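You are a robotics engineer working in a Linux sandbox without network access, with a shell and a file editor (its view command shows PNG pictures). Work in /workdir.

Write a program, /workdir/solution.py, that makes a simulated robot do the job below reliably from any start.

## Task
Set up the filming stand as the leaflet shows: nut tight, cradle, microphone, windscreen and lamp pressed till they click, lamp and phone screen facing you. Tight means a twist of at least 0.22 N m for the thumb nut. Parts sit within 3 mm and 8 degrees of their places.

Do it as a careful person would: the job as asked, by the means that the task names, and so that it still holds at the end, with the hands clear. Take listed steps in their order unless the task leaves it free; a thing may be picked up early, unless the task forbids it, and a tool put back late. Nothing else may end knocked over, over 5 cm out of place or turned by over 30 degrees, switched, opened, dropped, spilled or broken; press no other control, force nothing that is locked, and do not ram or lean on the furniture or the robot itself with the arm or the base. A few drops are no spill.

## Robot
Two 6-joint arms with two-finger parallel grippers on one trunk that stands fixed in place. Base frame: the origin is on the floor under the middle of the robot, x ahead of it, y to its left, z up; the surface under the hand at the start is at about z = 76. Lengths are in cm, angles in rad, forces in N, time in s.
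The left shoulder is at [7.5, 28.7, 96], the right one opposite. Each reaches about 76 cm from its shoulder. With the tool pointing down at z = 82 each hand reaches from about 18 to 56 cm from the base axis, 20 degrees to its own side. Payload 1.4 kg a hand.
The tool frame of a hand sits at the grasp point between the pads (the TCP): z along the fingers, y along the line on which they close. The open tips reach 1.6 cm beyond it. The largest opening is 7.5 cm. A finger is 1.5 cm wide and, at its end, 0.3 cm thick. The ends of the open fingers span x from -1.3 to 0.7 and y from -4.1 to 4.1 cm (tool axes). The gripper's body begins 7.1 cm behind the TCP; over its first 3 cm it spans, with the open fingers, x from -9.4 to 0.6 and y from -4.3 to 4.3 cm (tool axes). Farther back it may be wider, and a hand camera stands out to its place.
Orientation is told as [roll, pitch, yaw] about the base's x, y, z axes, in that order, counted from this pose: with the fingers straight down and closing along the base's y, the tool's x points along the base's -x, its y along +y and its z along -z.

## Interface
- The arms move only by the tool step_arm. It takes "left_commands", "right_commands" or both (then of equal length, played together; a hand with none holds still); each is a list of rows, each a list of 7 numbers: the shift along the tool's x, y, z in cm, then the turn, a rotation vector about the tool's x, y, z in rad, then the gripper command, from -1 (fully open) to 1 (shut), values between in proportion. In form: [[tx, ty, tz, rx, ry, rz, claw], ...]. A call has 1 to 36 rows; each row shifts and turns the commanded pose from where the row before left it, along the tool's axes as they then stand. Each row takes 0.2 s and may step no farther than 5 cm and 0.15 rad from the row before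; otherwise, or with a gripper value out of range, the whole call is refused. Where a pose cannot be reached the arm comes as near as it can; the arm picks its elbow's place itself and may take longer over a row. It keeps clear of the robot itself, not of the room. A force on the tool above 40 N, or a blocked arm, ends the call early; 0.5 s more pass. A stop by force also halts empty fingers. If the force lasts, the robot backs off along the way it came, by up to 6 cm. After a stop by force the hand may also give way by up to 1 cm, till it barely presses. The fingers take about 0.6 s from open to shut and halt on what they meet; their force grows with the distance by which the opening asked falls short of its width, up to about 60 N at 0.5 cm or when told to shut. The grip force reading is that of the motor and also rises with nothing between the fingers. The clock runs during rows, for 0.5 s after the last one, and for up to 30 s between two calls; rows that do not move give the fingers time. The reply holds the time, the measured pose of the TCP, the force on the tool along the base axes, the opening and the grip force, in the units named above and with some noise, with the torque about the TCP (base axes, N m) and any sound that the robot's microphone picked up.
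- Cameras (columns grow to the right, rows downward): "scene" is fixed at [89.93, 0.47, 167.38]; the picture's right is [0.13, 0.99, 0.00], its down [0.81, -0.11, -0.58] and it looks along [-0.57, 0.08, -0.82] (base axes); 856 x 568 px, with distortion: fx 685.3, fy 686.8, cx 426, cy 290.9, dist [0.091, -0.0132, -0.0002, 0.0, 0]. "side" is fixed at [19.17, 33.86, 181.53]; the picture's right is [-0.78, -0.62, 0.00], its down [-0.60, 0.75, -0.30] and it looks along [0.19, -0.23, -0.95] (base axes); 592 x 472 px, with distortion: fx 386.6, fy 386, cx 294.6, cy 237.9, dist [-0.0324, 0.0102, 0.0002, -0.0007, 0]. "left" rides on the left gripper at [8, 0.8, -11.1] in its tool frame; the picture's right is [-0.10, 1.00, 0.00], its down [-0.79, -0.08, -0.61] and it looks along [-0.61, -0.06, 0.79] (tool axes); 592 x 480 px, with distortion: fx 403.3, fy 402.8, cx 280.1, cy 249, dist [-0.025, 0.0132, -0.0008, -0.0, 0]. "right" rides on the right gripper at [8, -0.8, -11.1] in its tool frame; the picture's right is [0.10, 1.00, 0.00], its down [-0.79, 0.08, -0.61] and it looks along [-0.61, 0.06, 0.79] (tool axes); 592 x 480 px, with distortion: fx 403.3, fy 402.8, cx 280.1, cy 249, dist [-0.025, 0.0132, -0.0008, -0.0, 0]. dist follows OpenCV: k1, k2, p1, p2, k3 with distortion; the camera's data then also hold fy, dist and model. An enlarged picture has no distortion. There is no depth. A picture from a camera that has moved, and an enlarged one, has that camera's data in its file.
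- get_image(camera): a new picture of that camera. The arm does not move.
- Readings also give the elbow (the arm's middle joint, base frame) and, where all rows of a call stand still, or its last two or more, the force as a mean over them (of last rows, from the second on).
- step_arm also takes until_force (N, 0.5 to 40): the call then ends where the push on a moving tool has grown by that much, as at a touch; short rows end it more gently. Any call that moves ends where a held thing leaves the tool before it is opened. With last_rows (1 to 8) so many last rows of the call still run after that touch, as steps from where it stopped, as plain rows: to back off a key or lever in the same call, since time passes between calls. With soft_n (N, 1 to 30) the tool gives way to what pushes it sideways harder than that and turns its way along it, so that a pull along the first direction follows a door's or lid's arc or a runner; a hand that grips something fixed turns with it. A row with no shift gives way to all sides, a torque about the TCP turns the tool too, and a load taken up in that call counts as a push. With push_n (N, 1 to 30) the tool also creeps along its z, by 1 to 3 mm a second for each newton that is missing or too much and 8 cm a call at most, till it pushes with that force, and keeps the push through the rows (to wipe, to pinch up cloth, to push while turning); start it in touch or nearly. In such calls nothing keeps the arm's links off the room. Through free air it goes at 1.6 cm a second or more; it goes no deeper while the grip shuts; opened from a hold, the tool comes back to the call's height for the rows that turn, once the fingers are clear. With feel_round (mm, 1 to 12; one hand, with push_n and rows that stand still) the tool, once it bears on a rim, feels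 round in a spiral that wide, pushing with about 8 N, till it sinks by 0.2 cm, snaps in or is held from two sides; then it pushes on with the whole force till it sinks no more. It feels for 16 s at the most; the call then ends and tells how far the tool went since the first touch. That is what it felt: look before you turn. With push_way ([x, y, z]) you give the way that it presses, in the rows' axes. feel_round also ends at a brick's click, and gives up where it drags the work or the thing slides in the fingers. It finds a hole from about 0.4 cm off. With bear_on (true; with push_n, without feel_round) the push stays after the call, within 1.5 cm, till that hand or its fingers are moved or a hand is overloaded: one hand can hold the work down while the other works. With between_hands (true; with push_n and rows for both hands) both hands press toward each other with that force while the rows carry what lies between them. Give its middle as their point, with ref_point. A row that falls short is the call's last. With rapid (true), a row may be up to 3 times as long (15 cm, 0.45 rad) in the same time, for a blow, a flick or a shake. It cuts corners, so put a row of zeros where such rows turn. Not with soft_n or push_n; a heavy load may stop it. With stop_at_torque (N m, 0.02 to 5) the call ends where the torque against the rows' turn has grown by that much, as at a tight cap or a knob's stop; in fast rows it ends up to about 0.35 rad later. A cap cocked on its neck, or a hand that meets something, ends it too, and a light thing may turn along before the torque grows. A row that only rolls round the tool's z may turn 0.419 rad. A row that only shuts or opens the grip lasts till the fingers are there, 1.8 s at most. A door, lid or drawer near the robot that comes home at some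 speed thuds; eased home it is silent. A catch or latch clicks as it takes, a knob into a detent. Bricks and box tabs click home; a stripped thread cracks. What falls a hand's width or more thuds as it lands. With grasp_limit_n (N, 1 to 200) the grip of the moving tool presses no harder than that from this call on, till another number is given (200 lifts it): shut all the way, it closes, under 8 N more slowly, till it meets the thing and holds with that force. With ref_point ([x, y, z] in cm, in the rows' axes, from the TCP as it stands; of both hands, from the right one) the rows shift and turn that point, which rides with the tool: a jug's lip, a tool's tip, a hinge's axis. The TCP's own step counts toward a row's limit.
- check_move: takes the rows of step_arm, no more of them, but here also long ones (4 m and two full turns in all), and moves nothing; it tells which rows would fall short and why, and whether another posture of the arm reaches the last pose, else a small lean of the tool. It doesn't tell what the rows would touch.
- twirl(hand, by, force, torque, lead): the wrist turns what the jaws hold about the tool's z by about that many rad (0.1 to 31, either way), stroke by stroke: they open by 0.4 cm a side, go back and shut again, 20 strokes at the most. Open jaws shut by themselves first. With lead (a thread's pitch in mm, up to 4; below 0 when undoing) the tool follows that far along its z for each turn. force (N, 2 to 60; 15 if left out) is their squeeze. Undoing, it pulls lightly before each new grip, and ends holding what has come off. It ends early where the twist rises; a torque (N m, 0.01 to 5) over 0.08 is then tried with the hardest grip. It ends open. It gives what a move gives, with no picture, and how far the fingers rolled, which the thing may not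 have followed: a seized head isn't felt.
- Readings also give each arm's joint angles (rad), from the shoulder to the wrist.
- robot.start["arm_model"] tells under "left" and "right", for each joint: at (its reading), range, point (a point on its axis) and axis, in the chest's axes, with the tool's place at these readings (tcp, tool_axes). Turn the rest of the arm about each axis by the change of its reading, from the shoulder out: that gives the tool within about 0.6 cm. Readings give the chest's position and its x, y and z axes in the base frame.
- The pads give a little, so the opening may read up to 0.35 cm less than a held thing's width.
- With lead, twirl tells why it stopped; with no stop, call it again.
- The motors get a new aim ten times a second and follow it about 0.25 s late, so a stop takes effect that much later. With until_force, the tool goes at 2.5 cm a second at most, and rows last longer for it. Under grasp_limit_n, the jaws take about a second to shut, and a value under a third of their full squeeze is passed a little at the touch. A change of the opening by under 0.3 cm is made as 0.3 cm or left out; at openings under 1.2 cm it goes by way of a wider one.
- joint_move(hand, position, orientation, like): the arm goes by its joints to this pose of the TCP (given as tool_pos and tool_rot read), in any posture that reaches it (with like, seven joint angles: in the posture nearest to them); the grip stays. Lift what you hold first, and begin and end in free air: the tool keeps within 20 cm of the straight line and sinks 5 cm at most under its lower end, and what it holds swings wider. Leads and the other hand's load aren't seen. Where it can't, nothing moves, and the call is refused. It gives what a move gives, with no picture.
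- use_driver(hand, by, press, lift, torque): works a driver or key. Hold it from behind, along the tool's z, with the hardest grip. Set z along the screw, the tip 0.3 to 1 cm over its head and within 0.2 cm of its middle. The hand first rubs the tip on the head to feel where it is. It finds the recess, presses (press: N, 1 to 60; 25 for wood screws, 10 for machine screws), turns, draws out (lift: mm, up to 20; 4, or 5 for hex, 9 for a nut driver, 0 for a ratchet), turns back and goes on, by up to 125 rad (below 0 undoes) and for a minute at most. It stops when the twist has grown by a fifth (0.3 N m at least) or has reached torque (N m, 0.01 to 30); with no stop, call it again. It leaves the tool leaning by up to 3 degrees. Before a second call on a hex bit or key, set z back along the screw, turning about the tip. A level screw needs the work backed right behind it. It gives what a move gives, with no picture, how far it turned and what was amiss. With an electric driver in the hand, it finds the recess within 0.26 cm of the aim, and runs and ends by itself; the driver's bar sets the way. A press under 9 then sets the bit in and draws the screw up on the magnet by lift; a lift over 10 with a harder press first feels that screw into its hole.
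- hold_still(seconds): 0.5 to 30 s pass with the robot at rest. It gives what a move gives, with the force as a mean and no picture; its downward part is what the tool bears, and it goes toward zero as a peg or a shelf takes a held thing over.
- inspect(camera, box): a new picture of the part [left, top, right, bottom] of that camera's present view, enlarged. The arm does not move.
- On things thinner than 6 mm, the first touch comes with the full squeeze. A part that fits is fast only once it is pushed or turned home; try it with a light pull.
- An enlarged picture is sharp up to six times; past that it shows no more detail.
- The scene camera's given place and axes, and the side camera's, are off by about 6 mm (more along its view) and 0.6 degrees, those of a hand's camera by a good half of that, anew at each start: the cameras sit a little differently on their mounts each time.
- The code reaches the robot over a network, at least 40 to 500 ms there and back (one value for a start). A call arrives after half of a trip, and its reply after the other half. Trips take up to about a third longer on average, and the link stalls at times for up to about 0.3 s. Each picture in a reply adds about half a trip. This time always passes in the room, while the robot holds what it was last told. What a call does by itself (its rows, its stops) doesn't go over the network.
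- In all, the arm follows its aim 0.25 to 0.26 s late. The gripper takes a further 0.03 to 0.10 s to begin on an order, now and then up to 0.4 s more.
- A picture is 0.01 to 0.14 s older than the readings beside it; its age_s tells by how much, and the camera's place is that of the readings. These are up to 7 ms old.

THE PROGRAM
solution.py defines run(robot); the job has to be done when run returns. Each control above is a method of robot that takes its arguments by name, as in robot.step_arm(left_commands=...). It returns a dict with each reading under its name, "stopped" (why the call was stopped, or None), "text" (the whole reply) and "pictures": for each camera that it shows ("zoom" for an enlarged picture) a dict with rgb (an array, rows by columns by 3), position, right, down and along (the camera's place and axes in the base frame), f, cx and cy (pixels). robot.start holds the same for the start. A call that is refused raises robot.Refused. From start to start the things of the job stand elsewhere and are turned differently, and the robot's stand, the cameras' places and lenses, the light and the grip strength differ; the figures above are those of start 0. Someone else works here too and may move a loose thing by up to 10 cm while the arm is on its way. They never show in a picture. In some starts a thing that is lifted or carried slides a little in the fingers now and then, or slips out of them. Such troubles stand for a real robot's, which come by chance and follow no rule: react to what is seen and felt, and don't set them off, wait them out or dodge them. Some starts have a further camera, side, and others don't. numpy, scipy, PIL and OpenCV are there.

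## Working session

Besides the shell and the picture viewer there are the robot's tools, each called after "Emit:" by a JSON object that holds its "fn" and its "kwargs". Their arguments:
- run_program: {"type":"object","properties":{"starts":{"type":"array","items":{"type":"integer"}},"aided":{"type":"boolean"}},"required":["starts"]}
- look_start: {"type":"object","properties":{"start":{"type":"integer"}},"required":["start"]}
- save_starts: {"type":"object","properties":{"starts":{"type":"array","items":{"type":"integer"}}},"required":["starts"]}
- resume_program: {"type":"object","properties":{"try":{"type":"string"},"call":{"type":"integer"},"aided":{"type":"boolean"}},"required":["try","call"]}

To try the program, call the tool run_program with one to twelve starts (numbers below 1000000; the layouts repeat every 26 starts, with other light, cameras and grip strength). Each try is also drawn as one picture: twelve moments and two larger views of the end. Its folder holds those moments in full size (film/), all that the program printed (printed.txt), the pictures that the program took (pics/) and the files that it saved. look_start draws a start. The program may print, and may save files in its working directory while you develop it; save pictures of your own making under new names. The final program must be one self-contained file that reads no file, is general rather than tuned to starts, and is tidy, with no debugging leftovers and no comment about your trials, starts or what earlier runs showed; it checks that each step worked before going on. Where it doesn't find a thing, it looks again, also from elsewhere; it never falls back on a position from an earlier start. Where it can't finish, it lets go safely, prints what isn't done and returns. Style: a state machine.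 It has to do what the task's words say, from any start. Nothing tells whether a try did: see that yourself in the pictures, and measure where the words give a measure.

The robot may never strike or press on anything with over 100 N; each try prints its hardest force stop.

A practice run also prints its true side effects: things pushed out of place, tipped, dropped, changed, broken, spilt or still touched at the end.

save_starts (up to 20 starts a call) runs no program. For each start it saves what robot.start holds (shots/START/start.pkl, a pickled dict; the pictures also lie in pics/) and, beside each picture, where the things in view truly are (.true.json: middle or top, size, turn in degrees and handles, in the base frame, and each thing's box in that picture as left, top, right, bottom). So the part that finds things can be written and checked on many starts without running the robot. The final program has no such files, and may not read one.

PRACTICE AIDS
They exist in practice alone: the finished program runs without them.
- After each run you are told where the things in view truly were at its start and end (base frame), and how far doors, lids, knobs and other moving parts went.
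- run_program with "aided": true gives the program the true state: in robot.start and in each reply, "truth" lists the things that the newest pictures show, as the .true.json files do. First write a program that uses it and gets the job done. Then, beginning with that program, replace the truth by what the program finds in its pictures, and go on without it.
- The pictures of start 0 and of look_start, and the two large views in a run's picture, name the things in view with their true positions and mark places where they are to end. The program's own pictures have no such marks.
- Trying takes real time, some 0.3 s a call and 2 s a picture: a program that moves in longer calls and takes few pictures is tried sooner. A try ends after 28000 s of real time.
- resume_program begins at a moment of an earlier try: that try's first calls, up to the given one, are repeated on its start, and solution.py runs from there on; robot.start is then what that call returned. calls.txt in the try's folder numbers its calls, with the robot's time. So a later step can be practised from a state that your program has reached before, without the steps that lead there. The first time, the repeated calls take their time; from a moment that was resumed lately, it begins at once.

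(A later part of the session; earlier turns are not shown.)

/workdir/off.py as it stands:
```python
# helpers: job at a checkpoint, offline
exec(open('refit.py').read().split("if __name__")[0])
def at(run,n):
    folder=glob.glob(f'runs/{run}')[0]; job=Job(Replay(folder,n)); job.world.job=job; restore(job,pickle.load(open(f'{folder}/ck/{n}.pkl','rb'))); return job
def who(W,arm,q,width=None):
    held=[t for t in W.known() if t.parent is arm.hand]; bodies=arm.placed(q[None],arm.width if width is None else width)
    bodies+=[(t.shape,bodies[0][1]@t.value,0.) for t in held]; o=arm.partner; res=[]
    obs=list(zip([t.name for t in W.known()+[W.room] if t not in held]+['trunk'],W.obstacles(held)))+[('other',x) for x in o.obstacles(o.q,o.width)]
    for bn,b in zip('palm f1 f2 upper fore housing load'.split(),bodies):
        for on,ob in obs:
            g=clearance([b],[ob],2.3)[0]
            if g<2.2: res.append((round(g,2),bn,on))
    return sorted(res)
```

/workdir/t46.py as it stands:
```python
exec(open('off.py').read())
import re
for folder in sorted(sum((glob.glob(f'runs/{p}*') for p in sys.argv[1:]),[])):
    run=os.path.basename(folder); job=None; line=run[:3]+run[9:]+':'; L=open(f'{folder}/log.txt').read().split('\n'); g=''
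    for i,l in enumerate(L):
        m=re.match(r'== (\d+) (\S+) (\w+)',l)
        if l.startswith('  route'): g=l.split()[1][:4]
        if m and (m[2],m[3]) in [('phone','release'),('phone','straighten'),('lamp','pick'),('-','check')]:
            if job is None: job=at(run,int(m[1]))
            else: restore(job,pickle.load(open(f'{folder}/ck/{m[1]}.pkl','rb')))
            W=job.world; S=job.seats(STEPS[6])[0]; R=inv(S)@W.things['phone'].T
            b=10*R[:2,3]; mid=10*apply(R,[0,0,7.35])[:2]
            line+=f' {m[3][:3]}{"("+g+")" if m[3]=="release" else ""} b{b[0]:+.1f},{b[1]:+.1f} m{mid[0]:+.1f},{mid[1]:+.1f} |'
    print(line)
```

View /workdir/v/m.png

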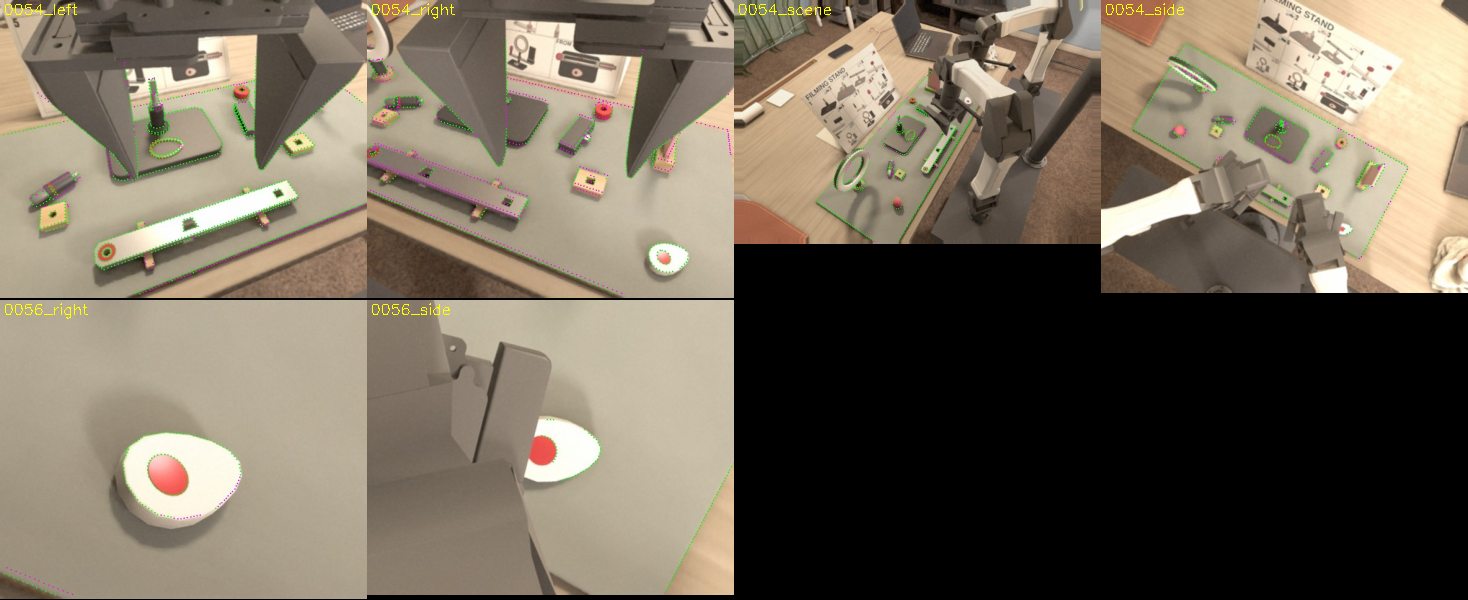

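Emit:
{"fn": "run_program", "kwargs": {"starts": [185,186,187,188,189,190,217,192,193,194]}}

```text
start 185: the program ran to its end; ended at 1275 s after 634 calls; force stops 0; side effects: none; picture: runs/063_start185/film.png
truly, at the start (base frame, cm): shutter remote middle [33.2, -37.8, 77.5], turned 22.0 degrees; cross bar middle [30.0, -1.0, 78.4], turned -90.0 degrees; pink phone middle [49.5, -32.0, 84.2], turned 0.0 degrees; thumb nut middle [57.0, -9.1, 77.6], turned -57.0 degrees; phone cradle middle [42.3, -41.0, 77.7], turned 93.0 degrees; microphone middle [45.3, 19.4, 77.9], turned 104.0 degrees; foam windscreen middle [31.2, 29.3, 78.9], turned -19.0 degrees; small ring lamp middle [49.0, 30.0, 87.6], turned -90.0 degrees; filming stand work board middle [42.0, 0.0, 78.0], turned -90.0 degrees; filming stand foot middle [47.0, 0.0, 82.6], turned -90.0 degrees; dragon t-shirt middle [40.4, -75.4, 80.1], its own corners (two of the hem, then the upper outer ends) [[26.9, -71.0, 76.2], [40.5, -73.6, 76.1], [31.9, -83.0, 76.3], [33.5, -67.6, 76.1]], the middle of its top edge [54.4, -76.3, 76.9], 13% lying open
truly, at the end (base frame, cm): shutter remote middle [44.3, 0.0, 78.9], turned -90.0 degrees; cross bar middle [49.8, -2.0, 83.4], turned -90.0 degrees; pink phone middle [50.0, -13.6, 91.9], turned -91.0 degrees; thumb nut middle [49.8, 0.0, 84.6], turned -34.0 degrees; phone cradle middle [49.9, -13.5, 85.1], turned 89.0 degrees; microphone middle [49.8, 10.5, 86.6], turned -89.0 degrees; foam windscreen middle [49.8, 10.5, 90.0], turned -94.0 degrees; small ring lamp middle [49.8, 0.0, 95.7], turned -90.0 degrees
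The stand is set up.

start 186: the program ran to its end; ended at 1391 s after 617 calls; force stops 0; side effects: none; picture: runs/063_start186/film.png
truly, at the start (base frame, cm): shutter remote middle [45.5, -23.2, 77.5], turned -74.0 degrees; cross bar middle [35.0, 9.0, 78.4], turned -90.0 degrees; pink phone middle [54.5, -22.0, 84.2], turned 0.0 degrees; thumb nut middle [34.9, -16.1, 77.6], turned -174.0 degrees; phone cradle middle [53.9, -15.4, 77.7], turned 62.0 degrees; microphone middle [42.2, 32.5, 77.9], turned 3.0 degrees; foam windscreen middle [38.6, 39.5, 78.9], turned 104.0 degrees; small ring lamp middle [54.0, 40.0, 87.6], turned -90.0 degrees; filming stand work board middle [47.0, 10.0, 78.0], turned -90.0 degrees; filming stand foot middle [52.0, 10.0, 82.6], turned -90.0 degrees; dragon t-shirt middle [45.4, -65.4, 80.1], its own corners (two of the hem, then the upper outer ends) [[31.9, -61.0, 76.2], [45.5, -63.6, 76.1], [36.9, -73.0, 76.3], [38.5, -57.6, 76.1]], the middle of its top edge [59.4, -66.3, 76.9], 13% lying open
truly, at the end (base frame, cm): shutter remote middle [49.2, 10.0, 78.9], turned -90.0 degrees; cross bar middle [54.8, 8.0, 83.4], turned -90.0 degrees; pink phone middle [54.8, -3.5, 91.9], turned -92.0 degrees; thumb nut middle [54.8, 10.0, 84.6], turned -165.0 degrees; phone cradle middle [54.9, -3.5, 85.1], turned 88.0 degrees; microphone middle [54.8, 20.5, 86.6], turned -123.0 degrees; foam windscreen middle [54.8, 20.5, 90.0], turned 25.0 degrees; small ring lamp middle [54.8, 10.0, 95.7], turned -90.0 degrees; dragon t-shirt middle [45.4, -65.4, 80.1], its own corners (two of the hem, then the upper outer ends) [[31.9, -61.0, 76.2], [45.5, -63.6, 76.1], [36.9, -73.0, 76.3], [38.5, -57.6, 76.1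]], the middle of its top edge [59.4, -66.3, 76.9], 13% lying open
phone: the fingers are held up
The stand is set up.

start 187: the program ran to its end; ended at 981 s after 499 calls; force stops 0; side effects: none; picture: runs/063_start187/film.png
truly, at the start (base frame, cm): shutter remote middle [45.3, -23.3, 77.5], turned 42.0 degrees; cross bar middle [25.0, 14.0, 78.4], turned -90.0 degrees; pink phone middle [44.5, -17.0, 84.2], turned 0.0 degrees; thumb nut middle [22.9, -19.4, 77.6], turned -106.0 degrees; phone cradle middle [39.8, -9.1, 77.7], turned 60.0 degrees; microphone middle [37.4, 31.6, 77.9], turned 27.0 degrees; foam windscreen middle [33.1, 40.3, 78.9], turned 150.0 degrees; small ring lamp middle [44.0, 45.0, 87.6], turned -90.0 degrees; filming stand work board middle [37.0, 15.0, 78.0], turned -90.0 degrees; filming stand foot middle [42.0, 15.0, 82.6], turned -90.0 degrees
truly, at the end (base frame, cm): shutter remote middle [39.0, 15.0, 78.9], turned -90.0 degrees; cross bar middle [44.6, 13.0, 83.4], turned -89.0 degrees; pink phone middle [44.9, 1.4, 91.9], turned -90.0 degrees; thumb nut middle [44.6, 15.0, 84.6], turned -39.0 degrees; phone cradle middle [44.8, 1.5, 85.1], turned 90.0 degrees; microphone middle [44.5, 25.5, 86.6], turned 127.0 degrees; foam windscreen middle [44.5, 25.5, 90.0], turned 156.0 degrees; small ring lamp middle [44.6, 15.0, 95.7], turned -90.0 degrees; dragon t-shirt middle [35.5, -60.4, 80.1], its own corners (two of the hem, then the upper outer ends) [[21.9, -56.0, 76.2], [35.5, -58.6, 76.1], [26.9, -68.0, 76.3], [28.5, -52.6, 76.1]], the middle of its top edge [49.4, -61.3, 76.9], 13% lying open; filming stand work board middle [36.8, 14.9, 78.0], turned -90.0 degrees; filming stand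 foot middle [41.8, 15.0, 82.6], turned -90.0 degrees
The stand is set up.

start 188: the program ran to its end; ended at 1221 s after 627 calls; force stops 0; side effects: none; picture: runs/063_start188/film.png
truly, at the start (base frame, cm): shutter remote middle [31.2, -36.6, 77.5], turned -76.0 degrees; cross bar middle [30.0, -6.0, 78.4], turned -90.0 degrees; pink phone middle [49.5, -37.0, 84.2], turned 0.0 degrees; thumb nut middle [29.8, -25.1, 77.6], turned 100.0 degrees; phone cradle middle [53.0, -23.5, 77.7], turned 84.0 degrees; microphone middle [43.9, 11.9, 77.9], turned 79.0 degrees; foam windscreen middle [27.7, 21.7, 78.9], turned -177.0 degrees; small ring lamp middle [49.0, 25.0, 87.6], turned -90.0 degrees; filming stand work board middle [42.0, -5.0, 78.0], turned -90.0 degrees; filming stand foot middle [47.0, -5.0, 82.6], turned -90.0 degrees
truly, at the end (base frame, cm): shutter remote middle [44.2, -5.1, 78.9], turned -90.0 degrees; cross bar middle [49.8, -7.0, 83.4], turned -89.0 degrees; pink phone middle [49.9, -18.6, 91.8], turned -90.0 degrees; thumb nut middle [49.8, -5.0, 84.6], turned -160.0 degrees; phone cradle middle [50.0, -18.5, 85.0], turned 90.0 degrees; microphone middle [49.6, 5.5, 86.6], turned -86.0 degrees; foam windscreen middle [49.6, 5.5, 90.0], turned -101.0 degrees; small ring lamp middle [49.8, -5.0, 95.7], turned -90.0 degrees; filming stand work board middle [42.0, -5.0, 78.0], turned -90.0 degrees
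nut: stopped in row 9 (right hand): the held thing left the tool; the commanded pose is now the measured one
The stand is set up.

start 189: the program ran to its end; ended at 1248 s after 630 calls; force stops 0; side effects: none; picture: runs/063_start189/film.png
truly, at the start (base frame, cm): shutter remote middle [44.6, -29.0, 77.5], turned -147.0 degrees; cross bar middle [35.0, 4.0, 78.4], turned -90.0 degrees; pink phone middle [54.5, -27.0, 84.2], turned 0.0 degrees; thumb nut middle [37.6, -16.4, 77.6], turned 39.0 degrees; phone cradle middle [47.0, -18.3, 77.7], turned -99.0 degrees; microphone middle [39.3, 26.2, 77.9], turned -80.0 degrees; foam windscreen middle [40.4, 31.9, 78.9], turned -109.0 degrees; small ring lamp middle [54.0, 35.0, 87.6], turned -90.0 degrees; filming stand work board middle [47.0, 5.0, 78.0], turned -90.0 degrees; filming stand foot middle [52.0, 5.0, 82.6], turned -90.0 degrees
truly, at the end (base frame, cm): shutter remote middle [49.1, 5.0, 78.9], turned -90.0 degrees; cross bar middle [54.8, 3.0, 83.4], turned -90.0 degrees; pink phone middle [54.5, -8.4, 91.9], turned -91.0 degrees; thumb nut middle [54.8, 5.0, 84.6], turned 60.0 degrees; phone cradle middle [54.7, -8.5, 85.1], turned 89.0 degrees; microphone middle [54.9, 15.5, 86.6], turned -179.0 degrees; foam windscreen middle [54.9, 15.5, 90.0], turned -82.0 degrees; small ring lamp middle [54.8, 5.0, 95.7], turned -89.0 degrees
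cradle: it lies the other way round
phone: the fingers are held up
The stand is set up.

start 190: the program ran to its end; ended at 1001 s after 553 calls; force stops 0; side effects: none; picture: runs/063_start190/film.png
truly, at the start (base frame, cm): shutter remote middle [34.1, -20.3, 77.5], turned 178.0 degrees; cross bar middle [30.0, 14.0, 78.4], turned -90.0 degrees; pink phone middle [49.5, -17.0, 84.2], turned 0.0 degrees; thumb nut middle [57.5, -7.2, 77.6], turned 165.0 degrees; phone cradle middle [38.7, -12.3, 77.7], turned -173.0 degrees; microphone middle [43.5, 36.9, 77.9], turned -97.0 degrees; foam windscreen middle [27.7, 45.4, 78.9], turned -96.0 degrees; small ring lamp middle [49.0, 45.0, 87.6], turned -90.0 degrees; filming stand work board middle [42.0, 15.0, 78.0], turned -90.0 degrees; filming stand foot middle [47.0, 15.0, 82.6], turned -90.0 degrees
truly, at the end (base frame, cm): shutter remote middle [44.3, 15.0, 78.9], turned -90.0 degrees; cross bar middle [49.8, 13.0, 83.4], turned -90.0 degrees; pink phone middle [49.9, 1.5, 91.8], turned -89.0 degrees; thumb nut middle [49.8, 15.0, 84.6], turned 158.0 degrees; phone cradle middle [49.9, 1.5, 85.0], turned 90.0 degrees; microphone middle [49.9, 25.5, 86.6], turned -165.0 degrees; foam windscreen middle [49.9, 25.5, 90.0], turned 178.0 degrees; small ring lamp middle [49.8, 15.0, 95.7], turned -90.0 degrees; dragon t-shirt middle [40.4, -60.4, 80.1], its own corners (two of the hem, then the upper outer ends) [[26.9, -56.0, 76.2], [40.5, -58.6, 76.1], [31.9, -68.0, 76.3], [33.5, -52.6, 76.1]], the middle of its top edge [54.4, -61.3, 76.9], 13% lying open; filming stand work board middle [42.0, 15.0, 78.0], turned -90.0 degrees; filming stand foot middle [47.0, 15.0,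 82.6], turned -90.0 degrees
cradle: it does not show where it was
cradle: it lies the other way round
cradle: it lies the other way round
The stand is set up.

start 217: the program ran to its end; ended at 1221 s after 646 calls; force stops 0; side effects: none; picture: runs/063_start217/film.png
truly, at the start (base frame, cm): shutter remote middle [63.3, -28.1, 77.5], turned 18.0 degrees; cross bar middle [35.0, 4.0, 78.4], turned -90.0 degrees; pink phone middle [54.5, -27.0, 84.2], turned 0.0 degrees; thumb nut middle [36.7, -15.8, 77.6], turned -14.0 degrees; phone cradle middle [57.4, -35.0, 77.7], turned 12.0 degrees; microphone middle [45.7, 32.5, 77.9], turned -137.0 degrees; foam windscreen middle [37.3, 30.7, 78.9], turned 72.0 degrees; small ring lamp middle [54.0, 35.0, 87.6], turned -90.0 degrees; filming stand work board middle [47.0, 5.0, 78.0], turned -90.0 degrees; filming stand foot middle [52.0, 5.0, 82.6], turned -90.0 degrees
truly, at the end (base frame, cm): shutter remote middle [49.2, 5.0, 78.9], turned -90.0 degrees; cross bar middle [54.8, 3.0, 83.4], turned -90.0 degrees; pink phone middle [54.9, -8.6, 91.8], turned -91.0 degrees; thumb nut middle [54.8, 5.0, 84.6], turned 10.0 degrees; phone cradle middle [54.9, -8.5, 85.0], turned 89.0 degrees; microphone middle [54.7, 15.5, 86.6], turned -163.0 degrees; foam windscreen middle [54.7, 15.5, 90.0], turned 98.0 degrees; small ring lamp middle [54.8, 5.0, 95.7], turned -89.0 degrees
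truly, parts that move: laptop lid turns from 0 (shut) to 125 (open) degrees: 110.1 at the start, 110.1 to 110.1 on the way, 110.1 at the end
The stand is set up.

start 192: the program ran to its end; ended at 1223 s after 677 calls; force stops 0; side effects: none; picture: runs/063_start192/film.png
truly, at the start (base frame, cm): shutter remote middle [50.3, -37.6, 77.5], turned -171.0 degrees; cross bar middle [40.0, -1.0, 78.4], turned -90.0 degrees; pink phone middle [59.5, -32.0, 84.2], turned 0.0 degrees; thumb nut middle [40.6, -22.4, 77.6], turned -38.0 degrees; phone cradle middle [53.7, -24.9, 77.7], turned 103.0 degrees; microphone middle [42.1, 19.6, 77.9], turned -175.0 degrees; foam windscreen middle [45.4, 32.3, 78.9], turned 119.0 degrees; small ring lamp middle [59.0, 30.0, 87.6], turned -90.0 degrees; filming stand work board middle [52.0, 0.0, 78.0], turned -90.0 degrees; filming stand foot middle [57.0, 0.0, 82.6], turned -90.0 degrees
truly, at the end (base frame, cm): shutter remote middle [54.2, 0.0, 78.9], turned -90.0 degrees; cross bar middle [59.8, -2.0, 83.4], turned -90.0 degrees; pink phone middle [59.8, -13.5, 91.8], turned -90.0 degrees; thumb nut middle [59.8, 0.0, 84.6], turned -81.0 degrees; phone cradle middle [59.8, -13.5, 85.0], turned 89.0 degrees; microphone middle [59.8, 10.5, 86.6], turned -168.0 degrees; foam windscreen middle [59.8, 10.5, 90.0], turned 135.0 degrees; small ring lamp middle [59.8, 0.0, 95.7], turned -90.0 degrees
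cradle: stopped in row 8 (right hand): the held thing left the tool; the commanded pose is now the measured one
The stand is set up.

start 193: the program ran to its end; ended at 1517 s after 674 calls; force stops 0; side effects: none; picture: runs/063_start193/film.png
truly, at the start (base frame, cm): shutter remote middle [41.2, -30.4, 77.5], turned 116.0 degrees; cross bar middle [40.0, 4.0, 78.4], turned -90.0 degrees; pink phone middle [59.5, -27.0, 84.2], turned 0.0 degrees; thumb nut middle [42.9, -13.7, 77.6], turned -57.0 degrees; phone cradle middle [35.1, -16.1, 77.7], turned 103.0 degrees; microphone middle [50.5, 28.9, 77.9], turned -86.0 degrees; foam windscreen middle [37.7, 33.6, 78.9], turned 109.0 degrees; small ring lamp middle [59.0, 35.0, 87.6], turned -90.0 degrees; filming stand work board middle [52.0, 5.0, 78.0], turned -90.0 degrees; filming stand foot middle [57.0, 5.0, 82.6], turned -90.0 degrees
truly, at the end (base frame, cm): shutter remote middle [54.3, 5.0, 78.9], turned -90.0 degrees; cross bar middle [59.8, 3.0, 83.4], turned -90.0 degrees; pink phone middle [59.9, -8.6, 91.9], turned -94.0 degrees; thumb nut middle [59.8, 5.0, 84.6], turned -51.0 degrees; phone cradle middle [59.9, -8.5, 85.1], turned 86.0 degrees; microphone middle [59.8, 15.5, 86.6], turned 165.0 degrees; foam windscreen middle [59.8, 15.5, 90.0], turned 29.0 degrees; small ring lamp middle [59.8, 5.0, 95.7], turned -90.0 degrees
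remote: it does not show where it was
phone: it did not stay in its place
The stand is set up.

start 194: the program ran to its end; ended at 1064 s after 579 calls; force stops 0; side effects: none; picture: runs/063_start194/film.png
truly, at the start (base frame, cm): shutter remote middle [53.4, -31.9, 77.5], turned -12.0 degrees; cross bar middle [30.0, 4.0, 78.4], turned -90.0 degrees; pink phone middle [49.5, -27.0, 84.2], turned 0.0 degrees; thumb nut middle [43.3, -20.1, 77.6], turned -139.0 degrees; phone cradle middle [28.3, -22.3, 77.7], turned 110.0 degrees; microphone middle [33.4, 27.5, 77.9], turned 167.0 degrees; foam windscreen middle [39.0, 28.5, 78.9], turned 164.0 degrees; small ring lamp middle [49.0, 35.0, 87.6], turned -90.0 degrees; filming stand work board middle [42.0, 5.0, 78.0], turned -90.0 degrees; filming stand foot middle [47.0, 5.0, 82.6], turned -90.0 degrees; dragon t-shirt middle [40.4, -70.4, 80.1], its own corners (two of the hem, then the upper outer ends) [[26.9, -66.0, 76.2], [40.5, -68.6, 76.1], [31.9, -78.0, 76.3], [33.5, -62.6, 76.1]], the middle of its top edge [54.4, -71.3, 76.9], 13% lying open
truly, at the end (base frame, cm): shutter remote middle [44.2, 5.0, 78.9], turned -90.0 degrees; cross bar middle [49.8, 3.0, 83.4], turned -89.0 degrees; pink phone middle [49.3, -8.5, 91.9], turned -90.0 degrees; thumb nut middle [49.8, 5.0, 84.6], turned -162.0 degrees; phone cradle middle [49.9, -8.5, 85.1], turned 90.0 degrees; microphone middle [49.7, 15.5, 86.6], turned -104.0 degrees; foam windscreen middle [49.7, 15.5, 90.0], turned 65.0 degrees; small ring lamp middle [49.8, 5.0, 95.7], turned -90.0 degrees
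truly, parts that move: laptop lid turns from 0 (shut) to 125 (open) degrees: 110.1 at the start, 110.1 to 110.1 on the way, 110.1 at the end
The stand is set up.
```

```bash
cd /workdir && python3 t46.py 063; python3 t47.py 063 | cut -c1-12,45-; sed -n '/cradle press/,/microphone plan/p;/phone seat/,/lamp plan/p;/- check/,$p' runs/063_start194/log.txt | cut -c1-200
```

```text
063185: rel(L7.2) b+1.2,-0.1 m+1.0,-0.5 | pic b+0.5,-0.0 m+2.2,-0.4 | che b+0.6,-1.1 m+1.3,-1.4 |
063186: rel(R7.2) b+2.8,+0.8 m+1.9,+1.0 | pic b+0.6,+0.4 m+0.4,+0.7 | che b+0.6,+0.3 m-0.2,+0.4 |
063187: rel(L0.8) b+0.2,+0.2 m+0.8,+0.1 | pic b-0.1,+0.0 m+0.6,-2.0 | che b+0.8,-0.7 m+1.1,-0.6 |
063188: rel(L7.2) b+0.7,-0.0 m+1.1,-0.1 | pic b+0.3,-0.1 m+1.1,-0.1 | che b+0.2,+0.1 m+0.3,+0.1 |
063189: rel(L7.2) b+1.4,+1.0 m+1.2,+1.3 | pic b+0.4,+0.7 m+1.2,+1.0 | che b-0.0,+0.6 m-0.5,+1.0 |
063190: rel(L0.8) b+0.4,-0.7 m+0.2,-0.4 | pic b-0.1,+0.0 m+0.9,-0.2 | che b-0.1,-0.4 m+0.6,-0.3 |
063192: rel(L7.2) b-1.4,-0.6 m-0.8,-1.0 | pic b-0.4,+0.1 m+1.2,-0.3 | che b+0.2,-0.1 m+0.9,-0.6 |
063193: rel(L7.2) b+1.1,-0.2 m-0.1,-0.6 | str b+4.6,+1.3 m+7.9,+0.8 | rel(R7.2) b+1.0,+1.5 m+1.3,+1.2 | pic b+0.1,+0.3 m+1.6,-0.2 | che b+0.1,+0.4 m+0.2,-0.9 |
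063194: rel(R7.2) b+1.5,+0.0 m+1.3,+0.2 | pic b+0.8,-0.2 m+0.2,+0.2 | che b+0.3,-0.5 m-0.4,+0.1 |
063217: rel(L7.2) b+1.6,-0.4 m+0.9,-0.4 | pic b+0.5,+0.1 m+2.3,+0.3 | che b+0.5,-0.9 m+0.7,-0.8 |
063185 L3.2 0.] open [1.6 1.7 0.8] back [-0.1 -0.1  0.1]  bar +0.7 d +0.4
063186 L3.2 0.] open [0.2 0.1 0.8] back [-4.9  0.2  1.9]  bar +0.2 d +0.5
063187 L1.6 . ] open [ 0.3  0.3 -0. ] back [0.1 1.6 8.6]  bar +0.2 d +1.1
063188 L3.2   0. ] open [ 0.1  0.1 -0.1] back [-4.7  1.4  2.2]  bar +1.8 d +0.0
063189 L3.2  open [ 0.1 -0.4 -1.1] back [-5.  -0.   1.7]  bar -0.6 d -0.2
063190 L1.6  -0.7] open [-0.5  0.1  0.1] back [0.1 4.6 6.9]  bar -0.6 d -0.6
063192 R3.2  -0. ] open [ 0.2  0.2 -1.4] back [-1.9 -1.2 -0.2]  bar +0.2 d -0.5
063193 L3.2  open [ 0.   0.1 -0.1] back [-5.  -0.1  1.8]  bar -0.2 d -1.4
063194 L3.2   0.1] open [1.5 0.6 1.1] back [0.  0.1 0.2]  bar +0.7 d -0.1
063217 L3.2  open [1.4 0.6 2.3] back [ 0.2 -0.   0.3]  bar +0.4 d +0.5
== 408 cradle press clock 786 real 1312 cpu 106 mem 366
    409 push rows 3 F [-0.9 -0.4  7.9] M [0.22 0.   0.08] w 3.13 off [-1.6  0.4  3.5]
    410 push rows 3 F [-1.4 -0.1 10.1] M [ 0.29 -0.11  0.06] w 3.13 off [-1.5  0.7  0.7]
    411 push rows 3 F [ 0.  -1.4 10.9] M [ 0.4  -0.13  0.1 ] w 3.13 off [-1.5  0.7  0.4]
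   >> 412 heard: snap
    412 push rows 3 F [ 0.4 -1.2 13.6] M [ 0.38 -0.09  0.02] w 3.13 off [-1.6  0.9 -3.8]
    413 push rows 6 F [-2.3  1.6  1. ] M [-0.06  0.02  0.01] w 3.13 off [-0.6  1.1  1.5]
== 413 cradle release clock 795 real 1332 cpu 106 mem 366
  415 settle False in 1 err [0.2 0.9 2. ] 0.4deg margin 0.31
  418 see cradle 0.66 v162 [left:0.76 scene:0.66] toseat [-1.3  0.2  0.8]mm [ 0.4 -1.9 -0.5] sd [0.34 0.32 0.28]
== 418 microphone plan clock 799 real 1339 cpu 107 mem 366
== 433 microphone seat clock 827 real 1371 cpu 114 mem 366
  437 see microphone 0.69 v181 [left:0.72 scene:0.70] inhand [ 0.2 -0.1 -0.4]mm [-0.1  0.3 -0.5] toseat [ 0.7 -0.1 50.4]mm [-0.8 -0.  -0.7] sd [0.33 0.47 0.5 ]
  440 settle False in 3 err [ 0.7 -1.  -0.5] 0.7deg margin 0.21
  443 see microphone 0.64 v181 [left:0.71 scene:0.68 side:0.71] inhand [ 0.1  0.  -0.2]mm [-0.   0.   0.1] toseat [ 0.2 -1.5 10.8]mm [-0.9 -0.2 -0.2] sd [0.26 0.34 0.37]
  444 settle True in 1 err [ 0.5 -0.2 -0.5] 0.5deg margin 0.21
    445 push rows 4 F [-1.   0.5  0.6] M [0.02 0.01 0.02] w 1.98 off [-0.3  0.6  2.8]
  448 see microphone 0.59 v181 [left:0.71 scene:0.69 side:0.75] inhand [-0.1  0.   0. ]mm [ 0.1  0.2 -0.3] toseat [-0.4  0.3  3. ]mm [ 0.3  0.  -0.5] sd [0.27 0.36 0.39]
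== 448 microphone press clock 849 real 1406 cpu 118 mem 366
    449 push rows 3 F [-1.   1.3  6.5] M [ 0.04  0.01 -0.03] w 1.98 off [-0.9 -0.  -1.4]
    450 push rows 3 F [ 0.6 -0.3  8.6] M [-0.06 -0.02 -0.01] w 1.98 off [-1.2  0.3 -1.9]
    451 push rows 3 F [ 0.7 -1.1 10.4] M [ 0.05 -0.01 -0.01] w 1.98 off [-1.1  0.5 -3. ]
    452 push rows 3 F [ 0.8 -0.1 11.6] M [ 0.08 -0.14  0.05] w 1.98 off [-1.4  1.1 -3.7]
   >> 453 heard: snap
    453 push rows 3 F [ 2.1 -0.5 15.6] M [-0.02  0.    0.05] w 1.98 off [-1.9  1.1 -5.7]
    454 push rows 6 F [ 1.9  0.1 -1.1] M [-0.06  0.15  0.07] w 1.98 off [-0.8  0.4  0. ]
== 454 microphone release clock 860 real 1428 cpu 118 mem 366
  455 settle True in 0 err [-0.1  0.  -0. ] 0.3deg margin 0.22
  458 see microphone 0.73 v181 [left:0.74 scene:0.71] toseat [-0.1 -0.2 -0. ]mm [-0.1  0.6 -0.2] sd [0.3  0.39 0.37]
== 458 windscreen plan clock 863 real 1434 cpu 119 mem 366
  route L3.4[-0.3 -0.4  2.3] [38.7 28.5 79. ] h59 l24 > [49.4 16.4 89.9] h-46 l24 cost 1.0
== 458 windscreen pick clock 863 real 1434 cpu 120 mem 366
  463 see windscreen 0.86 [left:0.62 scene:0.63] togrip [-10.7  -5.5 -87.9]mm [ 1.  -0.5  0.3]
  465 settle True in 2 err [-0.8  0.5 -1.5] 0.5deg margin 0.82
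  466 see windscreen 0.83 [left:0.64] togrip [  1.    0.2 -37. ]mm [-0.2  0.4 -0.2]
  467 settle True in 1 err [-1.2  1.2 -0. ] 0.3deg margin 0.87
  468 see windscreen 0.84 [left:0.69] togrip [ 0.1  0.6 -0.8]mm [-0.   0.2 -0.2]
  468 settle True in 0 err [-0.7 -0.1  0.6] 0.3deg margin 0.87
  469 grip left 0.0 12 -> 2.54 8.7
  472 see windscreen 0.86 [left:0.66 scene:0.63] inhand 
== 472 windscreen plan clock 889 real 1465 cpu 122 mem 366
  route L3.4[-0.3 -0.5  2.2] [38.7 28.6 81.6] h59 l24 > [49.3 16.4 89.8] h-46 l23 cost 0.7
== 472 windscreen seat clock 889 real 1465 cpu 122 mem 366
  475 see windscreen 0.74 [left:0.71 scene:0.67] inhand [-0.2 -0.2  0.2]mm [-0.4  0.5 -0.2] toseat [ 0.6  1.1 50.7]mm [-0.8  0.7 -0. ] sd [0.39 0.53 0.37]
  477 settle True in 2 err [ 0.6 -0.4  0. ] 0.3deg margin 0.68
  480 see windscreen 0.77 [left:0.72 scene:0.68 right:0.69] inhand [0.2 0.2 0.2]mm [ 0.4 -0.4 -0.2] toseat [ 1.2  0.7 26.1]mm [ 0.7 -0.4 -0.5] sd [0.25 0.32 0.25]
  482 settle True in 2 err [ 0.4  0.4 -0.5] 0.7deg margin 0.68
    483 push rows 6 F [ 0.4 -0.2  1.1] M [-0.01 -0.01 -0.01] w 3.2 off [ 0.9 -0.4 10. ]
    484 push rows 2 F [ 0.5 -0.1  1.6] M [-0.03  0.03 -0.03] w 3.2 off [1.4 0.1 7. ]
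  487 see windscreen 0.77 [left:0.72 scene:0.68 right:0.72] inhand [-0.  -0.1  0.1]mm [ 0.1 -0.1 -0.1] toseat [-0.4  0.1  7.2]mm [ 0.1 -0.3 -0.3] sd [0.24 0.3  0.24]
== 487 windscreen press clock 908 real 1506 cpu 126 mem 366
   >> 488 heard: snap
    488 push rows 3 F [ 1.9 -1.1 10.2] M [ 0.03 -0.01 -0.03] w 3.2 off [-1.4 -0.1 -1. ]
    489 push rows 6 F [ 1.1 -0.6  1.5] M [ 0.05  0.   -0.03] w 3.19 off [0.2 0.1 0.6]
== 489 windscreen release clock 912 real 1515 cpu 126 mem 366
  490 settle True in 0 err [0.1 0.2 0.1] 0.0deg margin 0.72
  493 see windscreen 0.84 [left:0.73 scene:0.68] toseat [0.1 0.1 0.7]mm [ 0.1  0.1 -0.2] sd [0.28 0.34 0.3 ]
== 493 phone plan clock 916 real 1520 cpu 126 mem 366
  route R7.2[-0.5  0.   7.8] [ 49.7 -27.   84.2] h91 l30 > [49.1 -8.  91.9] h1 l32 cost 3.5
== 493 phone pick clock 916 real 1521 cpu 127 mem 366
  498 see phone 0.67 vinf [right:0.69 side:0.52] togrip [-12.    0.1 -89.8]mm [-0.7  1.   0.6]
  500 settle False in 2 err [-0.4  0.1 -2.5] 0.3deg margin 0.23
  501 see phone 0.63 vinf [right:0.64] togrip [  1.8   0.2 -56. ]mm [-0.1 -0.   0.4]
  502 settle True in 1 err [ 0.5 -0.7  0.9] 0.3deg margin 0.23
  503 settle True in 1 err [-0.2 -1.  -0.1] 0.2deg margin 0.44
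  504 see phone 0.92 vinf [right:0.70] togrip [ 3.3  0.3 -1.6]mm [-0.5  0.1 -1.1]
  505 settle True in 1 err [-0.5 -0.6 -0.8] 1.3deg margin 0.44
  506 grip right 0.0 40 -> 7.09 37.5
    507 push rows 3 F [-1.6  0.6 -0.5] M [-0.05  0.    0.03] w 7.09 off [  -6.9 -183.1  -76.1]
  509 see phone 0.94 vinf [right:0.64] inhand 
== 509 phone plan clock 946 real 1549 cpu 129 mem 366
  route R7.2[-0.6 -0.   7.9] [ 49.6 -26.8  88.9] h91 l31 > [49.  -8.  92.1] h1 l32 cost 2.4
== 509 phone seat clock 946 real 1549 cpu 129 mem 366
  516 see phone 0.81 vinf [right:0.76 left:0.68 scene:0.63] inhand [-1.5  0.1  1.6]mm [-0.1  0.2  0. ] toseat [-3.   2.7 57. ]mm [0.1 1.  0.7] sd [0.27 0.39 0.31]
  518 settle True in 2 err [0.5 0.1 0.1] 0.4deg margin 0.66
  521 see phone 0.73 vinf [right:0.72 left:0.68 scene:0.64] inhand [ 0.   0.2 -0.2]mm [0.3 0.2 0. ] toseat [-1.6  2.9 28.4]mm [0.6 0.7 0.2] sd [0.21 0.33 0.27]
  522 settle True in 1 err [-0.3  0.3  0.5] 0.6deg margin 0.66
    523 push rows 7 F [ 2.3  1.  -0.1] M [0.01 0.04 0.04] w 7.09 off [ 0.1 -0.2 15.7]
    524 push rows 6 F [0.5 0.  1.5] M [-0.02  0.04 -0.02] w 7.09 off [ 0.9 -1.2 -1. ]
    525 push rows 1 F [0.5 1.3 3.9] M [0.   0.17 0.  ] w 7.09 off [ 0.3  0.9 -0.9]
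  526 see phone 0.74 vinf [right:0.73] inhand [ 0.7  0.  -0. ]mm [-0.1  0.  -0.3] toseat [ 1.5  0.  -1. ]mm [-0.1 -0.1 -0.4] sd [0.74 0.47 0.63]
== 526 phone release clock 971 real 1591 cpu 133 mem 366
    527 push rows 3 F [-0.8 -0.1  4.7] M [-0.04  0.09  0.08] w 7.09 off [ 1.7 -0.9 -1.7]
  528 settle True in 0 err [ 0.5 -0.1  0.7] 0.0deg margin 0.73
  530 see phone 0.77 vinf [right:0.69] toseat [ 0.8 -0.2 -0.6]mm [-0.3 -0.5 -0.9] sd [0.76 0.53 0.48]
== 530 lamp plan clock 978 real 1601 cpu 133 mem 366
== 573 - check clock 1050 real 1707 cpu 148 mem 366
  579 see remote 0.91 v178 [left:0.74 right:0.69 scene:0.73 side:0.73]
  579 see bar 0.83 vinf [left:0.74 right:0.69 scene:0.73 side:0.73]
  579 see nut 0.75 [left:0.74 right:0.69 scene:0.73 side:0.73]
  579 see cradle 0.60 v162 [left:0.74 right:0.69 scene:0.73 side:0.73]
  579 see microphone 0.75 v181 [left:0.74 right:0.69 scene:0.73 side:0.73]
  579 see windscreen 0.80 [left:0.74 right:0.69 scene:0.73 side:0.73]
  579 see phone 0.76 vinf [left:0.74 right:0.69 scene:0.73 side:0.73]
  579 see lamp 0.72 [left:0.74 right:0.69 scene:0.73 side:0.73]
== 579 end clock 1062 real 1723 cpu 152 mem 366
```

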